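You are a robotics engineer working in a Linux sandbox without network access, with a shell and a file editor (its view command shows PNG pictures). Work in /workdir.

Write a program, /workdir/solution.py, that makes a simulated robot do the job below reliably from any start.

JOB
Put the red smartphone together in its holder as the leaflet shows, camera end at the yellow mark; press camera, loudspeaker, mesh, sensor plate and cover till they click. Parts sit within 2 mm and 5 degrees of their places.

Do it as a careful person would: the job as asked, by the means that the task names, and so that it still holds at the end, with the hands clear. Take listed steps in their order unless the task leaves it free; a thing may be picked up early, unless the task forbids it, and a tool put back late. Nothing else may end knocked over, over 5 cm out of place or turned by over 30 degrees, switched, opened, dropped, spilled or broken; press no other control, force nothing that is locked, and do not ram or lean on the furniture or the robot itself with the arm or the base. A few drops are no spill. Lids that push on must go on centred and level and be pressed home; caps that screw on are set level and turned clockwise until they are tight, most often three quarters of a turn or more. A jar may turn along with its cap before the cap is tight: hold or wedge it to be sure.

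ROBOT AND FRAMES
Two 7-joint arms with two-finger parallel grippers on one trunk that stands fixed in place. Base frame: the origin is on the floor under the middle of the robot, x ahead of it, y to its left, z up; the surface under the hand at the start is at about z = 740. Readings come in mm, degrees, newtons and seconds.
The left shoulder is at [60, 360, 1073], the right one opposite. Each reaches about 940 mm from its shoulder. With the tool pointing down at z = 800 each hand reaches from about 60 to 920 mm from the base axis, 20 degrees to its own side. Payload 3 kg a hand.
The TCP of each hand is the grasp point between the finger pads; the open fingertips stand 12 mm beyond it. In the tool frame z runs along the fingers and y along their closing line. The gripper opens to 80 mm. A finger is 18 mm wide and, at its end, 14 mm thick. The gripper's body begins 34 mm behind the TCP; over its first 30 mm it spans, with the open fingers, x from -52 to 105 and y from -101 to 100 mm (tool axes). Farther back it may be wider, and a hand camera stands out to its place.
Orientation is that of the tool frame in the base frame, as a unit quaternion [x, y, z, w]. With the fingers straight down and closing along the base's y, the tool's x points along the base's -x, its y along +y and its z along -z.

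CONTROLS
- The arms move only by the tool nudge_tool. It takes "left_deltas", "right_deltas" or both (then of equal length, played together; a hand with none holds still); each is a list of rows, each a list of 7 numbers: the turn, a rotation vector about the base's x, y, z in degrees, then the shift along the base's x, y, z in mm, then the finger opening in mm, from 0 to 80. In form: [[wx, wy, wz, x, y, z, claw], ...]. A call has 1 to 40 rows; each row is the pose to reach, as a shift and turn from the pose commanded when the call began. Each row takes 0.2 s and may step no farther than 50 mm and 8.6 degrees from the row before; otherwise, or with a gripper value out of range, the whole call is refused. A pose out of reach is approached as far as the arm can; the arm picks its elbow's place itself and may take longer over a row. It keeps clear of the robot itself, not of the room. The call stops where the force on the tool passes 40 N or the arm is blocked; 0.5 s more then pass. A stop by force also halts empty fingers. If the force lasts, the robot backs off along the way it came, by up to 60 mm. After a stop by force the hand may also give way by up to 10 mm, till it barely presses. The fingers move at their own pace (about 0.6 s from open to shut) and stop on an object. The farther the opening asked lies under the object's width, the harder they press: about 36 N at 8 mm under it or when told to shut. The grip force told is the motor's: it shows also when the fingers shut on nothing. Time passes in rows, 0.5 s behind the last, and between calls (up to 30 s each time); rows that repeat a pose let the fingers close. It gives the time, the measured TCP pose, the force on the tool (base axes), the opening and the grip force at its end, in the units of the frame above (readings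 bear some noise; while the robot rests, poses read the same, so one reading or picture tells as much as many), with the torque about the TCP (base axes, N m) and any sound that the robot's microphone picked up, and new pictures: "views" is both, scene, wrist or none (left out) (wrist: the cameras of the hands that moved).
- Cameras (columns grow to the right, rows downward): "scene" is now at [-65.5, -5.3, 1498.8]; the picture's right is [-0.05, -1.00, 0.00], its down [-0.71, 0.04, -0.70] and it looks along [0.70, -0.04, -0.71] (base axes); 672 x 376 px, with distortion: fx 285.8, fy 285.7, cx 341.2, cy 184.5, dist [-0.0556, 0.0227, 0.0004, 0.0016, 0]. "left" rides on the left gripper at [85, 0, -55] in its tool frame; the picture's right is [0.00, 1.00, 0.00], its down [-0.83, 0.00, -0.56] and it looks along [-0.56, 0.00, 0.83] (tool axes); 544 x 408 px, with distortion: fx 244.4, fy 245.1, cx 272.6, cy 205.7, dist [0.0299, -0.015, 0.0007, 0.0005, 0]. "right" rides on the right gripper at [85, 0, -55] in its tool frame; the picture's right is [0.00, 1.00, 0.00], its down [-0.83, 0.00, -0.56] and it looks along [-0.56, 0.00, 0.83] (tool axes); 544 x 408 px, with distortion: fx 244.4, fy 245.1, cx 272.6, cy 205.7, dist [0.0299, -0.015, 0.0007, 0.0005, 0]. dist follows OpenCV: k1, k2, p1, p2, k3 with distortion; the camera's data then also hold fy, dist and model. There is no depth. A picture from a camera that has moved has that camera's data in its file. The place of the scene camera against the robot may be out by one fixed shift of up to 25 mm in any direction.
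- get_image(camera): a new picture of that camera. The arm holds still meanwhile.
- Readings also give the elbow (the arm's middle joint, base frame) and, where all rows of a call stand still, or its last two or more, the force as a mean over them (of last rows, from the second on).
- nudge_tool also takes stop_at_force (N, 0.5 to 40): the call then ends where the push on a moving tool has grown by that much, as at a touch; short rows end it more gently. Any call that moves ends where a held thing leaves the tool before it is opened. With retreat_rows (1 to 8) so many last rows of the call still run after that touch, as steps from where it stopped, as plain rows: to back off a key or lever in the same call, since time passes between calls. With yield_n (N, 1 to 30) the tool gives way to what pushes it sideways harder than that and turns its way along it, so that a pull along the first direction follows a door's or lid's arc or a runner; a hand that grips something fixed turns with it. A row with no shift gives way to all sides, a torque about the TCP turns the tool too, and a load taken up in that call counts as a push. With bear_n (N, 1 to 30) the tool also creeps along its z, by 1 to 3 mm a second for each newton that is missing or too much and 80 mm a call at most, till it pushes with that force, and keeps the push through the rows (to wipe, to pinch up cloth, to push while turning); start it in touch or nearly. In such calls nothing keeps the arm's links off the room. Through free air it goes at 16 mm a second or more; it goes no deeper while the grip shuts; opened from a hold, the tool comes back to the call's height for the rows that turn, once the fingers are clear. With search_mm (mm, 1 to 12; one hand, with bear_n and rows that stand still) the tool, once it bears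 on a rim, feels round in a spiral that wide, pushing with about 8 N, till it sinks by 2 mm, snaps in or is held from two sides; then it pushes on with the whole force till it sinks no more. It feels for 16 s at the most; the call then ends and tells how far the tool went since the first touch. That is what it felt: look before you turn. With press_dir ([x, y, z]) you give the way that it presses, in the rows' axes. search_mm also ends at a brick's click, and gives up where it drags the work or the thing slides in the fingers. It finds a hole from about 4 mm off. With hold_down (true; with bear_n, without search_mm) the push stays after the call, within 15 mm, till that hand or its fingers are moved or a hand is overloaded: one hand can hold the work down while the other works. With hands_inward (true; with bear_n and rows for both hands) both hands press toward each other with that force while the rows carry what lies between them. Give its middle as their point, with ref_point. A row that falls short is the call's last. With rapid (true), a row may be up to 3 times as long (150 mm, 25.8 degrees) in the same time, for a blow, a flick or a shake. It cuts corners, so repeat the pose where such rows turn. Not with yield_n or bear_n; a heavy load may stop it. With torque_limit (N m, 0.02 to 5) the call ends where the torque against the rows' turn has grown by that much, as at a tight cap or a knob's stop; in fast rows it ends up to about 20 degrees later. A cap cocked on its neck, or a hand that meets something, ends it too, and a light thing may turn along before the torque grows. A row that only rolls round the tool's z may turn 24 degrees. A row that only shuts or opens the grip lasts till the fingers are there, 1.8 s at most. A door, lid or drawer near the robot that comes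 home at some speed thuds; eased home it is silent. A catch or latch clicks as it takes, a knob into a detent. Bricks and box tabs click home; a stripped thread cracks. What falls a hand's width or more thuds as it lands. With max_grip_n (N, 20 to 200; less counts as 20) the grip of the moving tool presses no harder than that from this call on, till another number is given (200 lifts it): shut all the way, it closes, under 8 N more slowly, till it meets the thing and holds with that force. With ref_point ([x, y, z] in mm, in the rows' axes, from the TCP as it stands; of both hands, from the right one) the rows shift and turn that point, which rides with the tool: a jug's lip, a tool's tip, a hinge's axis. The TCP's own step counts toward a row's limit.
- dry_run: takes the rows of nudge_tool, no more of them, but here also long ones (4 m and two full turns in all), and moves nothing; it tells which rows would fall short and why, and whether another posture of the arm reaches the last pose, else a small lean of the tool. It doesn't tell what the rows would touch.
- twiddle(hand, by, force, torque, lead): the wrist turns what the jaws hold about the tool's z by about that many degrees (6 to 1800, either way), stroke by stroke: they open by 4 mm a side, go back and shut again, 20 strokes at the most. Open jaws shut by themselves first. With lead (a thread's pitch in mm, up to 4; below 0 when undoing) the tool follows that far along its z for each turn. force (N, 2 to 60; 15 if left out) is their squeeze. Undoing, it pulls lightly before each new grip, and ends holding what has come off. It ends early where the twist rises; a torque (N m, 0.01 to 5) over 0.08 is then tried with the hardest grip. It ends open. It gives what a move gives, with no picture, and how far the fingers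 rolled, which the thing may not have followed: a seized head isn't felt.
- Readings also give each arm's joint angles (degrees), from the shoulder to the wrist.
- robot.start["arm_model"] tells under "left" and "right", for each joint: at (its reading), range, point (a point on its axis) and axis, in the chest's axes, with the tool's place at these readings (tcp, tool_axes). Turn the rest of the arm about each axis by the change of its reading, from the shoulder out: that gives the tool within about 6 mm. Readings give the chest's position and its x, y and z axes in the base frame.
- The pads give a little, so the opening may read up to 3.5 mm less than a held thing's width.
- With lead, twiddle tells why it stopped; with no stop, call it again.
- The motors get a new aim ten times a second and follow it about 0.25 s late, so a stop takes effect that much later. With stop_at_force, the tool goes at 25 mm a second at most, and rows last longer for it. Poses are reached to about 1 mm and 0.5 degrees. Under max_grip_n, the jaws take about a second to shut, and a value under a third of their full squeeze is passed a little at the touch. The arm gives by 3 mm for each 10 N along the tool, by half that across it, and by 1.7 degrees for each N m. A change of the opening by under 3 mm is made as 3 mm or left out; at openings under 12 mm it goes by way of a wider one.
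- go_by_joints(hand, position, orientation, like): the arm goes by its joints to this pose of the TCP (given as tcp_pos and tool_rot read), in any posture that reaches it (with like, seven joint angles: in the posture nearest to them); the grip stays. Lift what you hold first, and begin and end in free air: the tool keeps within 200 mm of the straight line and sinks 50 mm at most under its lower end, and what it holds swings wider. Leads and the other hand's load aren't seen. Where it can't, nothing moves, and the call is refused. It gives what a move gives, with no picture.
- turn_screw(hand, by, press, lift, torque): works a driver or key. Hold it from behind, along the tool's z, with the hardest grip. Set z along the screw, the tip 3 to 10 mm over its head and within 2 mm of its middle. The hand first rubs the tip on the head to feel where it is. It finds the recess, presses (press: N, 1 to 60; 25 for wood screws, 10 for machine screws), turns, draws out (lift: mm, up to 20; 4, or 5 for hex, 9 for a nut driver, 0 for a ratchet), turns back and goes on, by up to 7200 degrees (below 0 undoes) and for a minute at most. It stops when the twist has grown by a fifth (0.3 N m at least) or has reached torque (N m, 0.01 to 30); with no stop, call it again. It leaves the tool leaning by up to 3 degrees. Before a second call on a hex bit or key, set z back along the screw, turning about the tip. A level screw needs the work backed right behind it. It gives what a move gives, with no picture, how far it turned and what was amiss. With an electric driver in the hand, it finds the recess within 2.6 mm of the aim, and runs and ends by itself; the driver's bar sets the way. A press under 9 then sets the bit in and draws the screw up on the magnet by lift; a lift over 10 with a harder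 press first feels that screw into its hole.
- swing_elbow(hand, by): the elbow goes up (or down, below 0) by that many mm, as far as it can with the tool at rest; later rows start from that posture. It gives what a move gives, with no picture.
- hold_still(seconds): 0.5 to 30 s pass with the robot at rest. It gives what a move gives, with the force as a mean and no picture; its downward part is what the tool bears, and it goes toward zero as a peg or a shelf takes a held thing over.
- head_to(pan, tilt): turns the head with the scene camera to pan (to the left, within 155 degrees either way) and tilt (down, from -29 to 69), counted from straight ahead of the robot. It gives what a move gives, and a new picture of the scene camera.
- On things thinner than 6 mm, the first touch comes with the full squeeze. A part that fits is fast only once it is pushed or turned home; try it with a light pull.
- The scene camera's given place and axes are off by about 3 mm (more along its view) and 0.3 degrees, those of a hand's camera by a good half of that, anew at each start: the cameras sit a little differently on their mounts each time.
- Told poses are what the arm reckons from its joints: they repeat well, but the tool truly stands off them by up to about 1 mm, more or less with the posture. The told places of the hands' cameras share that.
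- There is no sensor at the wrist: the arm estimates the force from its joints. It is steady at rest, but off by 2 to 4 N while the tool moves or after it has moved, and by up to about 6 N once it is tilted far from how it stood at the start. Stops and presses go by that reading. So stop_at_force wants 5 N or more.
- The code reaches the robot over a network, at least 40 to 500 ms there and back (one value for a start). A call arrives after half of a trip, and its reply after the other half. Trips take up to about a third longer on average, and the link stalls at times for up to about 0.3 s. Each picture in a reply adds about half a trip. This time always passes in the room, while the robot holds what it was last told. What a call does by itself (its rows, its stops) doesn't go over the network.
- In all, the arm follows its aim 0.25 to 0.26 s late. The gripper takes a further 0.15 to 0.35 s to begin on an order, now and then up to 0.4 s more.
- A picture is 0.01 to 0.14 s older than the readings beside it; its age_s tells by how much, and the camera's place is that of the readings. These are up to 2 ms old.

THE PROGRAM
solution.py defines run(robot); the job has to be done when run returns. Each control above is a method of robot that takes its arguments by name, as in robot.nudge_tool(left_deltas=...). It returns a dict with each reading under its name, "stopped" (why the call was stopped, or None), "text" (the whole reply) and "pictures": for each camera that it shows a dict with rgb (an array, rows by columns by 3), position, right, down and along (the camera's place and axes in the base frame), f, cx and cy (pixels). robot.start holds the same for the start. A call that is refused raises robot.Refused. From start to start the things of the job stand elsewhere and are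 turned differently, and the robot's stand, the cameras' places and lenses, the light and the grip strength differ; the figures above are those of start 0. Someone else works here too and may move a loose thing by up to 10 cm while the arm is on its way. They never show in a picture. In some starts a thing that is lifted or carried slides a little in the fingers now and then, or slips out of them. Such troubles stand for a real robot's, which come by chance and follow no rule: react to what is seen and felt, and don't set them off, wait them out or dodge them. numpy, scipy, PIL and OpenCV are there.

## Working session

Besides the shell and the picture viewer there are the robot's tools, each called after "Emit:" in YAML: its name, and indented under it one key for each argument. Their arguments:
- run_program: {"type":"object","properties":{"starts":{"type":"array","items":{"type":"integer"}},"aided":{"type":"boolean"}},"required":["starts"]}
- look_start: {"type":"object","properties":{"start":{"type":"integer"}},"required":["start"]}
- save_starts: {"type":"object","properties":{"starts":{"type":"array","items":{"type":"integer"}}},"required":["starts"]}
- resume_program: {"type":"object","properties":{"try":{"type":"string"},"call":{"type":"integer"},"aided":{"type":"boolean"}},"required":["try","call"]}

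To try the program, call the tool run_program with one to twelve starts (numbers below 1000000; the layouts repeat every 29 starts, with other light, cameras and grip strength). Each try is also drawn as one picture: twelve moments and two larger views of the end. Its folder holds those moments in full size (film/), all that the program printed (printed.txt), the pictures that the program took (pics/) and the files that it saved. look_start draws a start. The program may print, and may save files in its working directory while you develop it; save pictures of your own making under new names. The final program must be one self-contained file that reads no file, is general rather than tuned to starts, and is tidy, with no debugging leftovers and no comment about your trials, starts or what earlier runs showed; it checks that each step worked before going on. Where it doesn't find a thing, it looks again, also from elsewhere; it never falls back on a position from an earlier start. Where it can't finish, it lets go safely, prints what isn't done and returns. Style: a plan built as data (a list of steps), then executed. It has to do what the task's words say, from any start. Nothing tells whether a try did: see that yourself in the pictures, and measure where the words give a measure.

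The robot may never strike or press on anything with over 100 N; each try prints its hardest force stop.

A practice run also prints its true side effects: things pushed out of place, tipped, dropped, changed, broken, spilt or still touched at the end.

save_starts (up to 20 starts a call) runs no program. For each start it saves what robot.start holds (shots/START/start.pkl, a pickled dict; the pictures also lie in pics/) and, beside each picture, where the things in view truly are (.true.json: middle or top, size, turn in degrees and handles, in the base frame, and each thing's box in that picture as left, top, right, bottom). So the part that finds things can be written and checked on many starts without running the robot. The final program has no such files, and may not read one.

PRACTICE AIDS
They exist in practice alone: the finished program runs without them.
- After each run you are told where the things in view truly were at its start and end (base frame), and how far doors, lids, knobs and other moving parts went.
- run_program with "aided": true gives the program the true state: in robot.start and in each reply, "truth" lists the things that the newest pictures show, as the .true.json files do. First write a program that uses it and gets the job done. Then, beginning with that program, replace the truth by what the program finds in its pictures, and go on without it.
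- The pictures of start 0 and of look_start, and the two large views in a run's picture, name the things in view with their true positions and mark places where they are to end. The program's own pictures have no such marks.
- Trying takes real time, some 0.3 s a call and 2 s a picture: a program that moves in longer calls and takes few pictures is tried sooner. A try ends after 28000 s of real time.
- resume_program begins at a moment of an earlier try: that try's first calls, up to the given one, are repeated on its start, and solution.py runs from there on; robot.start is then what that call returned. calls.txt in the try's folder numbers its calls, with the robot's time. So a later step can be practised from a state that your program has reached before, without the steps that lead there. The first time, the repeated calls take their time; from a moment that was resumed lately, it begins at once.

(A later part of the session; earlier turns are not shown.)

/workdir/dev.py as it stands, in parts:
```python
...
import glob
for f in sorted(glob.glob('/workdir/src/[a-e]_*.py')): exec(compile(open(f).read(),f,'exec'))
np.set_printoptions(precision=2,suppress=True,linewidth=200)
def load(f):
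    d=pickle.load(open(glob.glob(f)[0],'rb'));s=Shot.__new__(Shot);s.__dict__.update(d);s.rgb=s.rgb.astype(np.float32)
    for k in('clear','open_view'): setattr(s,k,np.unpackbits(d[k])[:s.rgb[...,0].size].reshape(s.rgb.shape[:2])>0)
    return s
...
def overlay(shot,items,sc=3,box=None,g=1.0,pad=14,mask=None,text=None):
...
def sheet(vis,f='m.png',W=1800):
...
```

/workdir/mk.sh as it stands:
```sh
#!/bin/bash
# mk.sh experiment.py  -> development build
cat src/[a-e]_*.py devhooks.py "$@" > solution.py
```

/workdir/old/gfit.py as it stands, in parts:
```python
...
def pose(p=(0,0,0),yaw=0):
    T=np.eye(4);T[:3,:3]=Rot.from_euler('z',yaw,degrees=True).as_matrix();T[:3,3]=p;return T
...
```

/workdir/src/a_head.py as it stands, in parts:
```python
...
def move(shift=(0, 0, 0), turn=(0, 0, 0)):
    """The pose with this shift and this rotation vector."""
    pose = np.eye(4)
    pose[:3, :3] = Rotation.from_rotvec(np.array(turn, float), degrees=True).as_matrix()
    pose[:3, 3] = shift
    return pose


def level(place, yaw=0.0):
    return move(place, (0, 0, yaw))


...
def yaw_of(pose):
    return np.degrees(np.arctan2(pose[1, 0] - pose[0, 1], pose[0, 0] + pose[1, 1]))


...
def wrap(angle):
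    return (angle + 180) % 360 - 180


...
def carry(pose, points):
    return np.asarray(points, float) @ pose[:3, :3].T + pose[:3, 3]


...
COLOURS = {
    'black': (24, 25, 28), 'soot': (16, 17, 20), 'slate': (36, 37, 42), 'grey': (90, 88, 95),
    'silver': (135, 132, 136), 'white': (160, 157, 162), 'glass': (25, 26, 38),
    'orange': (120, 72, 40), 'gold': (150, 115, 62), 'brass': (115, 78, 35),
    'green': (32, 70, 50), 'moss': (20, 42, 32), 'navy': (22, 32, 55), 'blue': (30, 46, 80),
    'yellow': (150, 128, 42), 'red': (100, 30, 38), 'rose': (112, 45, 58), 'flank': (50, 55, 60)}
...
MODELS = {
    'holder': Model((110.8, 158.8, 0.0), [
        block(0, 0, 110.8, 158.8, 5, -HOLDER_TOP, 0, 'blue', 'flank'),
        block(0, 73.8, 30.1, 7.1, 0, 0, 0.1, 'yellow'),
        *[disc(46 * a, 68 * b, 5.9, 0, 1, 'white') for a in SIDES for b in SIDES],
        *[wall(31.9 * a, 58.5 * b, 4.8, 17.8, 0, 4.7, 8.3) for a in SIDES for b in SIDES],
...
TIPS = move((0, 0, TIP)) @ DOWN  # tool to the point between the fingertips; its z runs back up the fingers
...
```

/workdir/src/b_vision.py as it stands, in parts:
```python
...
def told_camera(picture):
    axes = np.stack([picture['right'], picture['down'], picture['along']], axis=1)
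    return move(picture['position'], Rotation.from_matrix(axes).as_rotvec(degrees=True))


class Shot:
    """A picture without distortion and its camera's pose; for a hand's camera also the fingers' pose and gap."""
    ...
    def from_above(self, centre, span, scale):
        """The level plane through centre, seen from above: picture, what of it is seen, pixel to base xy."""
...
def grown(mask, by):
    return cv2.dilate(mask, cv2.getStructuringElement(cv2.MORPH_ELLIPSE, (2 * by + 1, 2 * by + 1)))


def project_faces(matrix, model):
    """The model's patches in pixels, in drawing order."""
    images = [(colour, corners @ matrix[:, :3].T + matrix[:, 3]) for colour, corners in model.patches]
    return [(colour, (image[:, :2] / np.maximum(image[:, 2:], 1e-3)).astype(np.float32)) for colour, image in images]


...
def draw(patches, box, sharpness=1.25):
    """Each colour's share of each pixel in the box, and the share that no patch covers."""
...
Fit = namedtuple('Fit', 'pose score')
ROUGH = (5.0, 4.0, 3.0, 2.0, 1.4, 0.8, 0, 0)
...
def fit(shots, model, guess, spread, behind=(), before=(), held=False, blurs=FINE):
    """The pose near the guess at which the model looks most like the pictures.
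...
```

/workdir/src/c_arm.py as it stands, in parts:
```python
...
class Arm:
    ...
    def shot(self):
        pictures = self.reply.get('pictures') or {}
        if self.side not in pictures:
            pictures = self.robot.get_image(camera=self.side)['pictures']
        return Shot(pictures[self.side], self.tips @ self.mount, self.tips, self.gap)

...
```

View /workdir/m.png

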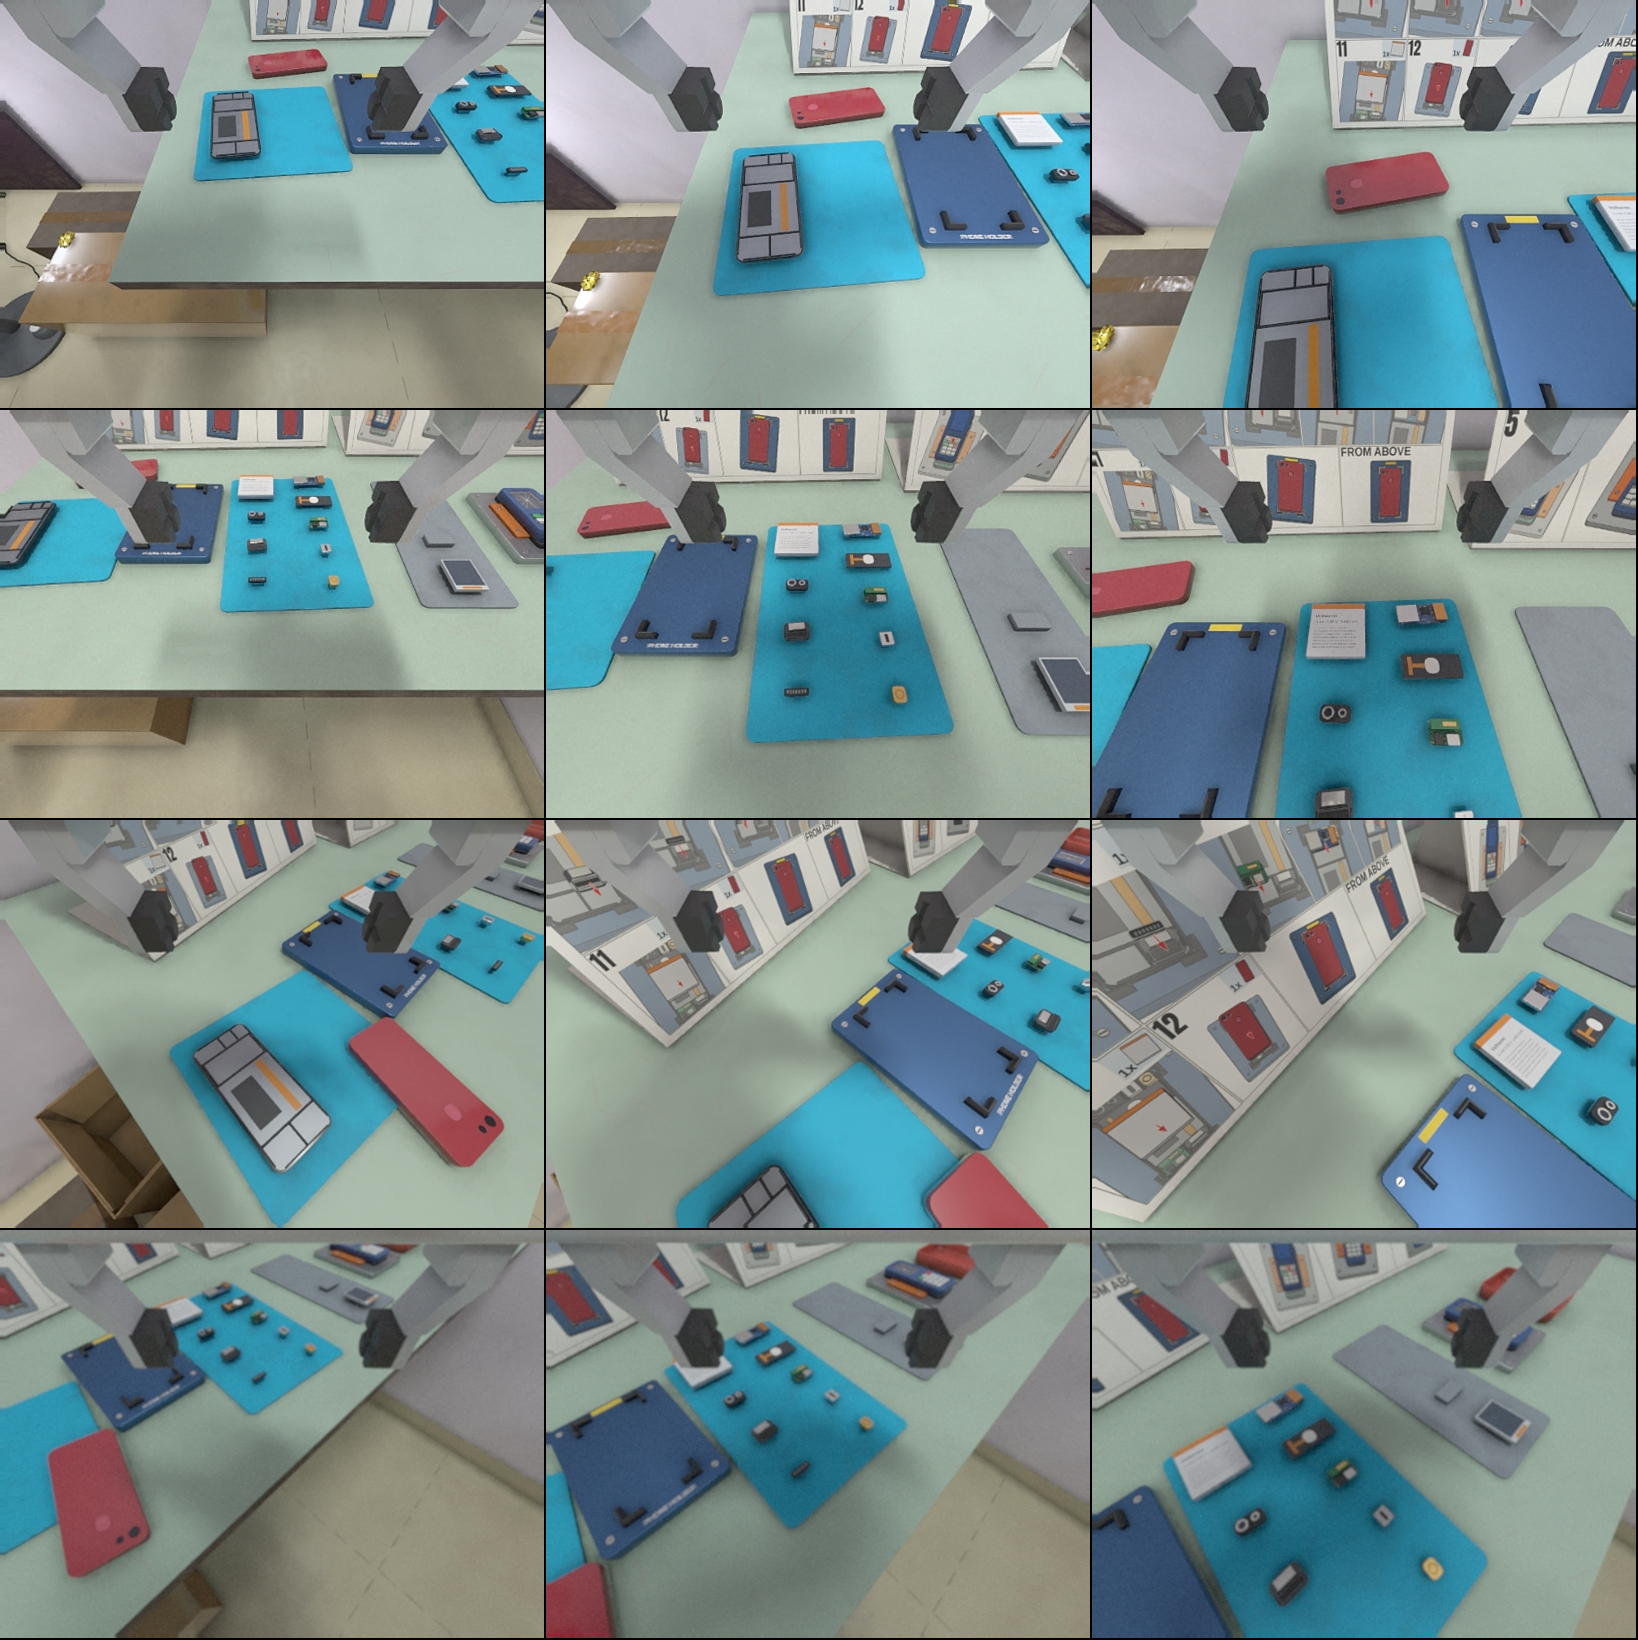

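```bash
cd /workdir && cat > lay.py <<'E'
import json,pickle,numpy as np
TN={'frame':'compact phone frame','camera':'twin camera','earpiece':'earpiece','motor':'vibration motor','loudspeaker':'loudspeaker','mesh':'slotted speaker mesh','port board':'charging port board','main board':'small main board','sensor plate':'fingerprint sensor plate','battery':'compact battery','cover':'compact back cover'}
def layout(s):
    T={}
    for c in ['scene','left','right']:
        for t in json.load(open(f'/workdir/shots/{s}/pics/000_{c}.true.json'))['things']: T.setdefault(t['name'],t)
    return T
E
python3 - <<'E'
from lay import *
H=pickle.load(open('holders.pkl','rb'));print(type(H),len(H), H[0] if not isinstance(H,dict) else list(H.items())[:2])
names=set()
for s in range(29):
    T=layout(s);names|=set(T)
    f=lambda n:(tuple(int(v) for v in T[TN[n]]['centre'][:2])+(int(T[TN[n]]['yaw']),)) if TN[n] in T else None
    c=f('cover')
    print(s,'cover',c,int(np.hypot(c[0]-60,c[1]-360)) if c else '','frame',f('frame'),'board',f('main board'),'batt',f('battery'),'cam',f('camera'),'port',f('port board'))
print(names)
print(pickle.load(open('runs/011_start2/truth.pkl','rb')).keys())
E
```

```text
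<class 'dict'> 29 [(0, (array([768.50003052, -26.5       ]), 0.0)), (1, (array([772.00003052, -27.49993896]), -0.0))]
0 cover (630, 78, 35) 635 frame (814, 185, -95) board (801, -255, -88) batt (785, -173, -92) cam (711, -172, -94) port (695, -254, -93)
1 cover (703, 75, 84) 703 frame (730, 190, -88) board (846, -241, -91) batt (834, -159, -95) cam (760, -156, -97) port (740, -237, -96)
2 cover (873, 94, 12) 855 frame (715, 166, -83) board (838, -217, -86) batt (819, -136, -90) cam (745, -139, -92) port (732, -222, -91)
3 cover (598, 49, 88) 621 frame (664, 277, -89) board (770, -149, -88) batt (755, -67, -92) cam (681, -66, -94) port (664, -148, -93)
4 cover (700, 66, 82) 704 frame (666, 167, -78) board (839, -226, -82) batt (814, -146, -86) cam (741, -155, -88) port (734, -238, -87)
5 cover (616, 129, -174) 602 frame (705, 225, -102) board (811, -197, -92) batt (801, -114, -96) cam (727, -109, -98) port (706, -190, -97)
6 cover (586, 29, 160) 621 frame (733, 167, -87) board (849, -241, -88) batt (833, -159, -92) cam (759, -159, -94) port (743, -241, -93)
7 cover (619, 57, 126) 635 frame (733, 173, -84) board (839, -220, -80) batt (812, -141, -84) cam (739, -151, -86) port (734, -234, -85)
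8 cover (590, 79, 15) 599 frame (733, 240, -88) board (825, -198, -86) batt (807, -117, -90) cam (733, -119, -92) port (720, -201, -91)
9 cover (661, 88, -82) 659 frame (645, 177, -77) board (838, -214, -79) batt (808, -136, -83) cam (735, -148, -85) port (733, -232, -84)
10 cover (829, 75, -85) 820 frame (722, 174, -84) board (796, -212, -78) batt (766, -134, -82) cam (693, -147, -84) port (692, -231, -83)
11 cover (884, 60, 81) 876 frame (753, 190, -87) board (828, -228, -93) batt (820, -145, -97) cam (746, -138, -99) port (723, -218, -98)
12 cover (864, 83, -37) 850 frame (697, 183, -94) board (817, -218, -81) batt (791, -139, -85) cam (717, -148, -87) port (712, -231, -86)
13 cover (783, 171, -80) 747 frame (716, 292, -89) board (809, -154, -86) batt (790, -72, -90) cam (716, -75, -92) port (703, -157, -91)
14 cover (781, 89, -66) 770 frame (704, 170, -75) board (851, -222, -84) batt (829, -142, -88) cam (756, -147, -90) port (745, -230, -89)
15 cover (602, 128, -13) 589 frame (728, 289, -88) board (844, -131, -91) batt (833, -49, -95) cam (759, -45, -97) port (738, -126, -96)
16 cover (595, 62, 157) 612 frame (777, 164, -88) board (812, -233, -83) batt (789, -153, -87) cam (715, -160, -89) port (707, -243, -88)
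17 cover (670, 80, -114) 671 frame (750, 188, -91) board (800, -256, -89) batt (786, -174, -93) cam (712, -172, -95) port (694, -254, -94)
18 cover (582, 108, 33) 579 frame (736, 266, -91) board (796, -122, -84) batt (774, -42, -88) cam (700, -47, -90) port (691, -130, -89)
19 cover (614, -13, 17) 667 frame (719, 191, -89) board (844, -224, -79) batt (815, -146, -83) cam (742, -157, -85) port (739, -240, -84)
20 cover (830, 161, 92) 795 frame (794, 274, -104) board (860, -136, -86) batt (842, -55, -90) cam (768, -57, -92) port (755, -140, -91)
21 cover (604, 109, -85) 599 frame (723, 234, -87) board (802, -189, -88) batt (786, -107, -92) cam (712, -108, -94) port (696, -190, -93)
22 cover (793, 62, -84) 791 frame (710, 184, -81) board (852, -244, -90) batt (839, -162, -94) cam (765, -159, -96) port (746, -241, -95)
23 cover (675, 106, -172) 665 frame (787, 164, -87) board (858, -245, -90) batt (844, -163, -94) cam (770, -161, -96) port (752, -242, -95)
24 cover (581, 14, -177) 625 frame (690, 176, -91) board (848, -223, -88) batt (831, -141, -92) cam (757, -141, -94) port (742, -223, -93)
25 cover (685, 73, 123) 687 frame (641, 181, -88) board (785, -216, -89) batt (770, -134, -93) cam (696, -133, -95) port (679, -214, -94)
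26 cover (600, 144, 115) 581 frame (776, 266, -94) board (787, -138, -93) batt (777, -55, -97) cam (703, -49, -99) port (681, -129, -98)
27 cover (603, -8, -57) 655 frame (767, 193, -86) board (781, -241, -91) batt (769, -158, -95) cam (695, -155, -97) port (676, -236, -96)
28 cover (531, -8, 123) 597 frame (526, 131, -50) board (876, -72, -46) batt (809, -22, -50) cam (754, -71, -52) port (797, -143, -51)
{'slotted speaker mesh', 'vibration motor', 'loudspeaker', 'parts mat', 'fingerprint sensor plate', 'compact phone frame', 'earpiece', 'leaflet', 'new small screen', 'compact battery', 'small main board', 'twin camera', 'front cover', 'charging port board', 'keypad', 'compact back cover'}
dict_keys(['compact phone frame', 'earpiece', 'vibration motor', 'charging port board', 'small main board', 'compact battery', 'twin camera', 'loudspeaker', 'slotted speaker mesh', 'fingerprint sensor plate', 'compact back cover', 'parts mat', 'new small screen', 'keypad', 'front cover', 'cracked small screen', 'leaflet'])
```

```bash
cd /workdir && cat > src/b2_spot.py <<'E'

def spot(shot, model, height, centre, span, count=3):
    """The level poses within span of centre at which the model, seen from above, best matches the picture."""
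    scale = min(1.2, 16 / np.sqrt(model.size[0] * model.size[1]) + 0.1)
    margin = max(4.0, 3 / scale)
    half = int((np.hypot(*model.size[:2]) / 2 + margin) * scale) + 2
    image, seen, to_base = shot.from_above((*centre[:2], height + model.size[2]), 2 * (span + half / scale), scale)
    if not seen.any():
        return []
    seen = seen.astype(np.float32)
    image = cv2.GaussianBlur(image, (0, 0), 0.7) * seen[..., None]
    power = (image ** 2).sum(axis=2)

    def over(field, kernel):
        return cv2.filter2D(field, -1, kernel.astype(np.float32), borderType=cv2.BORDER_CONSTANT)

    best, best_yaw = np.zeros(seen.shape), np.zeros(seen.shape)
    for yaw in range(0, 180 if model.symmetric else 360, 12):
        view = np.array([[scale, 0, 0, half], [0, -scale, 0, half], [0, 0, 0, 1]]) @ level((0, 0, 0), yaw)
        shares, rest = draw(project_faces(view, model), (0, 0, 2 * half + 1, 2 * half + 1), 0.8)
        window = grown((rest < 0.5).astype(np.uint8), int(margin * scale))
        drawn = sum(share[..., None] * COLOURS[name] for name, share in shares.items())
        # The picture is taken as gain * drawn + rest * ground; the ground's colour is solved for first.
        area, total = over(seen, window) + 1e-3, over(power, window)
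        ground, ground_area = over(image, window * rest), over(seen, window * rest ** 2) + 1e-3
        match, strength = 0, over(seen, window * (drawn ** 2).sum(axis=2))
        for channel in range(3):
            shared = over(seen, window * rest * drawn[..., channel])
            match += over(image[..., channel], window * drawn[..., channel]) - shared * ground[..., channel] / ground_area
            strength -= shared ** 2 / ground_area
        gain = np.clip(match / np.maximum(strength, 1), 0.7, 2.2)
        misfit = total - (ground ** 2).sum(axis=2) / ground_area - 2 * gain * match + gain ** 2 * strength
        contrast = total - (over(image, window) ** 2).sum(axis=2) / area + 60 * area
        score = (1 - (misfit + 60 * area) / np.maximum(contrast, 1)) * np.clip(2.5 * area / window.sum() - 1.5, 0, 1)
        best_yaw[score > best] = yaw
        best = np.maximum(best, score)
    best[:half] = best[-half:] = best[:, :half] = best[:, -half:] = 0
    found = []
    while len(found) < count and best.max() > 0:
        row, column = np.unravel_index(best.argmax(), best.shape)
        found.append(Fit(level((*(to_base @ (column, row, 1))[:2], height), best_yaw[row, column]), best.max()))
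        cv2.circle(best, (int(column), int(row)), half, 0, -1)
    return found
E
sed -i "s#src/\[a-e\]_\*.py#src/[a-e]*.py#" dev.py mk.sh && mv src/b_vision.py src/b1_vision.py && cat > t1.py <<'E'
from dev import *
from lay import *
import time
for s in range(29):
    d=pickle.load(open(f'shots/{s}/start.pkl','rb'));out=[]
    t=time.time()
    for c in('scene','left','right'):
        p=d['pictures'][c];tips=None
        if c!='scene': tips=move(d[c+'_tcp_pos'],Rotation.from_quat(d[c+'_tool_rot']).as_rotvec(degrees=True))@TIPS
        sh=Shot(p,told_camera(p),tips)
        F=spot(sh,MODELS['holder'],752,(680,0),330,2)
        out.append(' '.join(f'({f.pose[0,3]:.0f},{f.pose[1,3]:.0f},{yaw_of(f.pose):.0f}){f.score:.2f}' for f in F))
    print(s,' | '.join(out),round(time.time()-t,1))
E
python3 t1.py
```

```text
0 (762,-28,-84)0.66 | (744,-24,-96)0.68 (704,-182,0)0.00 | (744,-37,-84)0.68 2.2
1 (767,-28,-96)0.67 | (744,-24,-96)0.68 | (726,-42,84)0.19 (722,180,-96)0.09 2.7
2 (772,-28,-84)0.53 | (744,-28,-84)0.50 (731,303,-96)0.02 | (744,-37,-84)0.61 (694,158,96)0.07 2.3
3 (772,81,-84)0.54 | (740,76,-84)0.49 | (749,63,-84)0.59 2.5
4 (772,-33,96)0.54 (658,162,108)0.02 | (749,-28,-84)0.60 (640,131,-156)0.01 | (744,-37,-84)0.51 2.5
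5 (753,17,-84)0.65 | (744,22,-84)0.65 | (708,26,168)0.16 (694,144,-96)0.04 2.4
6 (767,-24,-84)0.63 | (740,-24,-96)0.59 | (744,-37,-84)0.63 (740,144,-96)0.02 2.3
7 (772,-24,-84)0.61 (762,185,-72)0.07 | (740,-28,-84)0.60 | (744,-37,-84)0.63 (740,162,-96)0.01 2.2
8 (762,8,-96)0.65 | (744,22,-96)0.74 | (744,17,-84)0.74 (726,239,84)0.02 2.2
9 (776,-19,96)0.61 (645,180,108)0.06 | (749,-28,-84)0.63 (645,167,-84)0.07 | (740,-37,-84)0.75 (663,99,-72)0.01 2.3
10 (767,-37,96)0.57 | (744,-28,-96)0.58 (699,90,108)0.00 | (740,-37,84)0.51 (704,76,108)0.00 2.3
11 (762,-24,-84)0.59 | (749,-28,-96)0.60 | (740,-37,84)0.56 (731,176,96)0.09 2.3
12 (758,-28,-84)0.60 | (744,-28,-96)0.59 (699,307,-96)0.09 | (740,-37,-84)0.58 (681,176,84)0.04 2.3
13 (785,72,96)0.53 | (740,72,-96)0.56 (676,212,84)0.01 | (744,63,84)0.47 2.2
14 (753,-28,-84)0.68 | (749,-28,-84)0.57 (785,316,-84)0.23 | (744,-33,-84)0.67 (1003,-19,96)0.00 2.2
15 (767,72,-96)0.64 | (744,76,-96)0.67 (790,-132,-84)0.00 | (744,67,-84)0.72 2.2
16 (758,-33,-96)0.58 | (740,-24,-96)0.55 | (744,-33,-84)0.57 (785,149,-84)0.08 2.3
17 (762,-28,-96)0.63 (468,103,0)0.02 | (740,-24,-96)0.67 (713,307,-96)0.11 | (722,-37,96)0.23 (758,112,-12)0.01 2.3
18 (767,67,-84)0.55 | (744,76,-96)0.58 | (744,58,-84)0.59 2.3
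19 (772,-33,-84)0.62 | (740,-28,-96)0.71 (1003,-87,-108)0.01 | (744,-37,-84)0.71 2.6
20 (749,67,-96)0.62 (744,203,96)0.03 | (744,72,-96)0.63 (744,208,84)0.03 | (731,58,-96)0.43 (731,199,96)0.04 2.5
21 (749,13,-84)0.66 (713,226,-84)0.11 | (749,22,-84)0.72 (694,226,96)0.02 | (744,8,-84)0.62 2.8
22 (758,-24,-96)0.54 | (749,-28,-96)0.61 (726,312,-96)0.19 | (744,-37,-84)0.52 2.9
23 (762,-33,-96)0.53 (454,72,-84)0.03 | (740,-28,-96)0.65 (658,307,-96)0.04 | (744,-37,-84)0.62 (790,153,-84)0.00 3.1
24 (772,-24,96)0.63 | (744,-28,-84)0.64 | (694,-24,180)0.03 (785,-205,-168)0.01 2.9
25 (767,-24,96)0.54 (631,112,96)0.03 | (722,-51,-156)0.18 (726,-218,-84)0.01 | (740,-37,96)0.27 2.9
26 (762,72,84)0.55 | (740,72,-96)0.60 | (740,63,-84)0.51 (749,248,96)0.08 2.9
27 (772,-24,-96)0.63 | (749,-24,-96)0.69 (722,307,-84)0.01 | (749,-33,-96)0.64 2.7
28 (708,22,-48)0.47 | (690,17,-48)0.38 (509,303,-48)0.16 | (690,4,-48)0.51 (481,-182,-132)0.02 2.9
```

```bash
cd /workdir && cat > t2.py <<'E'
from dev import *
from lay import *
import time
for r in sorted(glob.glob('runs/011_*')):
    T=pickle.load(open(r+'/truth.pkl','rb'));S=[load(f) for f in sorted(glob.glob(r+'/s*survey.pkl'))]
    out=[];t=time.time()
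    for n in TN:
        c=T[TN[n]];z=740 if n=='cover' else 750
        C=[f for s in S for f in spot(s,MODELS[n],z,s.camera[:3,3]+(100,0,0),140 if MODELS[n].size[1]<100 else 200)]
        ok=[f for f in C if np.hypot(*(f.pose[:2,3]-c['centre'][:2]))<12]
        bad=[f for f in C if np.hypot(*(f.pose[:2,3]-c['centre'][:2]))>=12]
        a=max(ok,key=lambda f:f.score) if ok else None;b=max(bad,key=lambda f:f.score) if bad else None
        who=min(T,key=lambda k:np.hypot(*(b.pose[:2,3]-T[k]['centre'][:2]))) if b else ''
        if b and np.hypot(*(b.pose[:2,3]-T[who]['centre'][:2]))>15: who='?%d,%d'%tuple(b.pose[:2,3])
        out.append(f"{n[:6]} "+(f"{a.score:.2f}[{np.hypot(*(a.pose[:2,3]-c['centre'][:2])):.0f},{wrap(yaw_of(a.pose)-c['yaw']):.0f}]" if a else 'MISS')+(f"/{b.score:.2f}"+(f'({who[-8:]})' if not a or b.score>a.score-.1 else '') if b else ''))
    print(r[9:],round(time.time()-t),'; '.join(out),flush=True)
E
python3 t2.py
```

```text
start1 88 frame 0.46[4,4]/0.30; camera 0.72[1,1]/0.31; earpie 0.85[1,-174]/0.59; motor 0.90[1,-180]/0.66; loudsp 0.85[0,-6]/0.64; mesh 0.59[1,177]/0.61(?690,1); port b 0.77[1,0]/0.41; main b 0.65[3,-5]/0.41; sensor 0.75[2,-1]/0.00; batter 0.78[1,-1]/0.42; cover 0.69[2,0]/0.42
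start13 90 frame 0.45[7,5]/0.13; camera 0.51[2,-4]/0.38; earpie 0.83[0,-179]/0.58; motor 0.93[1,175]/0.57; loudsp 0.74[1,1]/0.66(or plate); mesh 0.64[1,-176]/0.46; port b 0.75[1,-5]/0.40; main b 0.82[1,2]/0.42; sensor 0.85[1,6]/0.05; batter 0.67[1,-6]/0.41; cover 0.47[6,176]/0.14
start17 88 frame 0.46[4,-5]/0.43(999,-148); camera 0.76[1,-1]/0.36; earpie 0.86[1,-176]/0.57; motor 0.88[1,178]/0.60; loudsp 0.90[1,-8]/0.59; mesh 0.55[0,175]/0.61(dspeaker); port b 0.65[2,10]/0.42; main b 0.47[2,-7]/0.41(?510,-49); sensor 0.72[2,-3]/0.09; batter 0.83[1,-3]/0.43; cover 0.61[1,-6]/0.53(999,-148)
start2 89 frame 0.58[2,-1]/0.13; camera 0.75[1,-4]/0.34; earpie 0.92[0,-179]/0.57; motor 0.89[0,-173]/0.62; loudsp 0.84[1,1]/0.63; mesh 0.59[1,-176]/0.62(?689,1); port b 0.78[1,-5]/0.41; main b 0.73[0,2]/0.41; sensor 0.86[0,6]/0.06; batter 0.69[2,-6]/0.44; cover 0.71[11,0]/0.00
start22 96 frame 0.62[2,-3]/0.11; camera 0.72[0,0]/0.26; earpie 0.85[1,-175]/0.57; motor 0.91[1,179]/0.62; loudsp 0.84[1,-7]/0.63; mesh 0.59[1,176]/0.59(?690,1); port b 0.75[2,-1]/0.40; main b 0.57[2,-6]/0.41; sensor 0.70[2,-2]/0.01; batter 0.76[2,-2]/0.43; cover 0.58[2,-0]/0.04
start28 96 frame 0.42[3,2]/0.37(?933,166); camera 0.48[1,4]/0.27; earpie 0.76[1,177]/0.50; motor 0.88[0,-177]/0.47; loudsp 0.87[0,-3]/0.62; mesh 0.42[1,-180]/0.60(?755,31); port b 0.81[1,3]/0.40; main b 0.50[1,-2]/0.40; sensor 0.74[2,2]/0.10; batter 0.64[7,86]/0.43; cover 0.70[2,-3]/0.47
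Still running in the background as job /tmp/bash_jobs.1000/f168296134f4 (pid 2575).
```

```bash
cd /workdir && cat /tmp/bash_jobs.1000/f168296134f4/stdout | tail -2; python3 - <<'E'
from lay import *
import glob
for s in range(29):
    L={}
    for c in ['scene','left','right']:
        for t in json.load(open(f'/workdir/shots/{s}/pics/000_{c}.true.json'))['things']:
            if t['name']=='leaflet': L[tuple(t['centre'])]=t
    if L: print(s,list(L.values()))
for r in glob.glob('runs/011*'): print(r,pickle.load(open(r+'/truth.pkl','rb')).get('leaflet'))
E
```

```text
start28 96 frame 0.42[3,2]/0.37(?933,166); camera 0.48[1,4]/0.27; earpie 0.76[1,177]/0.50; motor 0.88[0,-177]/0.47; loudsp 0.87[0,-3]/0.62; mesh 0.42[1,-180]/0.60(?755,31); port b 0.81[1,3]/0.40; main b 0.50[1,-2]/0.40; sensor 0.74[2,2]/0.10; batter 0.64[7,86]/0.43; cover 0.70[2,-3]/0.47
start3 86 frame 0.38[4,5]/0.18; camera 0.32[1,-2]/0.44(dspeaker); earpie 0.88[0,-177]/0.58; motor 0.82[1,177]/0.59; loudsp 0.77[1,3]/0.65; mesh 0.70[1,-174]/0.43; port b 0.84[1,-3]/0.40; main b 0.81[1,4]/0.37; sensor 0.84[1,-4]/0.03; batter 0.71[0,-4]/0.46; cover 0.53[8,-4]/0.32
28 [{'name': 'leaflet', 'centre': [913.0, 225.0, 873.0], 'size': [420.0, 193.0, 265.0], 'yaw': -34.0, 'tilt': 0, 'foot_top_z': [740.0, 1005.0], 'box': [445, 253, 552, 398]}]
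runs/011_start3 {'name': 'leaflet', 'centre': [1022.0, 92.0, 873.0], 'size': [420.0, 193.0, 265.0], 'yaw': -81.0, 'tilt': 0, 'foot_top_z': [740.0, 1005.0]}
runs/011_start8 {'name': 'leaflet', 'centre': [1057.0, 2.0, 873.0], 'size': [420.0, 193.0, 265.0], 'yaw': -80.0, 'tilt': 0, 'foot_top_z': [740.0, 1005.0]}
runs/011_start28 {'name': 'leaflet', 'centre': [913.0, 225.0, 873.0], 'size': [420.0, 193.0, 265.0], 'yaw': -34.0, 'tilt': 0, 'foot_top_z': [740.0, 1005.0]}
runs/011_start13 {'name': 'leaflet', 'centre': [1037.0, -405.0, 873.0], 'size': [420.0, 193.0, 265.0], 'yaw': -90.0, 'tilt': 0, 'foot_top_z': [740.0, 1005.0]}
runs/011_start1 {'name': 'leaflet', 'centre': [1048.0, -13.0, 873.0], 'size': [420.0, 193.0, 265.0], 'yaw': -98.0, 'tilt': 0, 'foot_top_z': [740.0, 1005.0]}
runs/011_start17 {'name': 'leaflet', 'centre': [1037.0, -505.0, 873.0], 'size': [420.0, 193.0, 265.0], 'yaw': -90.0, 'tilt': 0, 'foot_top_z': [740.0, 1005.0]}
runs/011_start2 {'name': 'leaflet', 'centre': [1063.0, -50.0, 873.0], 'size': [420.0, 193.0, 265.0], 'yaw': -88.0, 'tilt': 0, 'foot_top_z': [740.0, 1005.0]}
runs/011_start22 {'name': 'leaflet', 'centre': [1059.0, -9.0, 873.0], 'size': [420.0, 193.0, 265.0], 'yaw': -82.0, 'tilt': 0, 'foot_top_z': [740.0, 1005.0]}
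```

```bash
cd /workdir && python3 - <<'E'
import re
s=open('src/b2_spot.py').read()
s=s.replace("def spot(shot, model, height, centre, span, count=3):","def spot(shot, model, height, centre, span, detail=1, count=3):")
s=s.replace("scale = min(1.2, 16 / np.sqrt(model.size[0] * model.size[1]) + 0.1)","scale = detail * min(1.0, 16 / np.sqrt(model.size[0] * model.size[1]) + 0.1)")
s=s.replace("range(0, 180 if model.symmetric else 360, 12)","range(0, 180 if model.symmetric else 360, 15 // detail)")
open('src/b2_spot.py','w').write(s)
E
cat > t3.py <<'E'
from dev import *
import time
N=list(MODELS)[1:]
P={'frame':(814,185),'camera':(711,-172),'earpiece':None}
from lay import *
T=layout(0)
for n in N:
    s=load(f'runs/009_start0/s*_{n.replace(" ","_")}_A.pkl')
    if TN[n] in T: c=T[TN[n]]['centre']
    else: c=carry(s.tips,(-55,0,0))
    out=[];t=time.time()
    for k in N:
        if not .45<np.sqrt(MODELS[k].size[:2].prod()/MODELS[n].size[:2].prod())<2.2: continue
        F=spot(s,MODELS[k],740 if n=='cover' else 750,c,20,2,1)
        if not F: out.append(f'{k[:6]} -');continue
        G=fit([s],MODELS[k],F[0].pose,[3,3,0,0,0,8],blurs=ROUGH)
        out.append(f"{k[:6].upper() if k==n else k[:6]} {F[0].score:.2f}/{G.score:.2f}"+(f" yaw {yaw_of(G.pose):.0f}" if k==n else ''))
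    print(n,round(time.time()-t),'; '.join(out),flush=True)
E
python3 t3.py; grep -n "snap" runs/009_start0/log.txt | head -3; python3 -c "
import pickle;d=pickle.load(open('/workdir/shots/0/start.pkl','rb'));print(d.keys())"
```

```text
frame 3 FRAME 0.68/0.77 yaw -95; batter -; cover -
camera 7 CAMERA 0.76/0.78 yaw -94; earpie -; motor -; loudsp -; mesh 0.12/-0.00; port b -; main b -; sensor -
earpiece 5 camera -; EARPIE 0.86/0.77 yaw 93; motor 0.11/0.15; loudsp -; mesh -; port b -
motor 5 camera -; earpie 0.40/-0.07; MOTOR 0.91/0.69 yaw 87; loudsp -; mesh -; port b -
loudspeaker 7 camera -; earpie -; motor 0.14/-0.17; LOUDSP 0.87/0.76 yaw -87; mesh 0.26/-0.10; port b 0.18/0.04; main b -; sensor -
mesh 5 camera -; earpie -; motor -; loudsp -; MESH 0.80/0.91 yaw 90; port b -
port board 7 camera -; earpie -; motor -; loudsp -; mesh 0.12/-0.25; PORT B 0.77/0.73 yaw -93; main b -; sensor -
main board 6 camera -; loudsp 0.05/-0.18; port b 0.02/-0.26; MAIN B 0.71/0.56 yaw -88; sensor -; batter -
sensor plate 6 camera 0.01/-0.38; loudsp 0.55/-0.08; port b 0.25/-0.26; main b -; SENSOR 0.89/0.88 yaw -92; batter -
battery 5 frame -; main b -; sensor -; BATTER 0.80/0.40 yaw -92; cover -
cover 3 frame -; batter -; COVER 0.44/0.22 yaw 35
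61:#61 nudge_tool right t=82.0 real=35/0.3 (2, array([ 0. , -0. ,  0. ,  0. ,  0. , -1.2,  0. ])) {} at [807.8, -16.2, 775.0] F [-3.7, -0.2, 15.0] w 0.0 20.6 right joints allow a turn about the tool's z of: [100.0, -250.0] | heard: snap
141:#141 nudge_tool right t=185.7 real=77/0.5 (2, array([ 0. , -0. , -0. ,  0. ,  0. , -1.2,  0. ])) {} at [698.6, -42.4, 771.7] F [-3.2, -1.3, 15.9] w 0.0 25.3 right joints allow a turn about the tool's z of: [110.0, -260.0] | heard: snap
183:#183 nudge_tool right t=238.0 real=99/0.4 (2, array([-0. , -0. , -0. ,  0. ,  0. , -1.2,  0. ])) {} at [694.7, -43.7, 773.8] F [-1.9, -0.4, 14.0] w 0.0 19.4 right joints allow a turn about the tool's z of: [110.0, -260.0] | heard: snap
dict_keys(['stopped', 'text', 'time_s', 'left_tcp_pos', 'left_tool_rot', 'left_ft_force', 'left_torque', 'left_grip_width', 'left_finger_force', 'left_joint angles', 'left_elbow', 'right_tcp_pos', 'right_tool_rot', 'right_ft_force', 'right_torque', 'right_grip_width', 'right_finger_force', 'right_joint angles', 'right_elbow', 'chest position', 'chest axes', 'head pan, tilt', 'pictures', 'arm_model'])
```

```bash
cd /workdir && cat > t4.py <<'E'
from dev import *
V=[]
for tag in('A','B','E','_G1'):
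    s=load(f'runs/009_start0/s*_cover_{tag.strip("_")}.pkl');V.append(overlay(s,[],1,(0,0,544,408)))
for n,tag in(('frame','D'),('frame','E'),('battery','A'),('battery','D'),('battery','F2')):
    s=load(f'runs/009_start0/s*_{n}_{tag}.pkl');V.append(overlay(s,[],1,(0,0,544,408)))
sheet(V,W=1640)
s=load('runs/009_start0/s*_cover_A.pkl')
E
python3 t4.py
```

```text
(no output)
```

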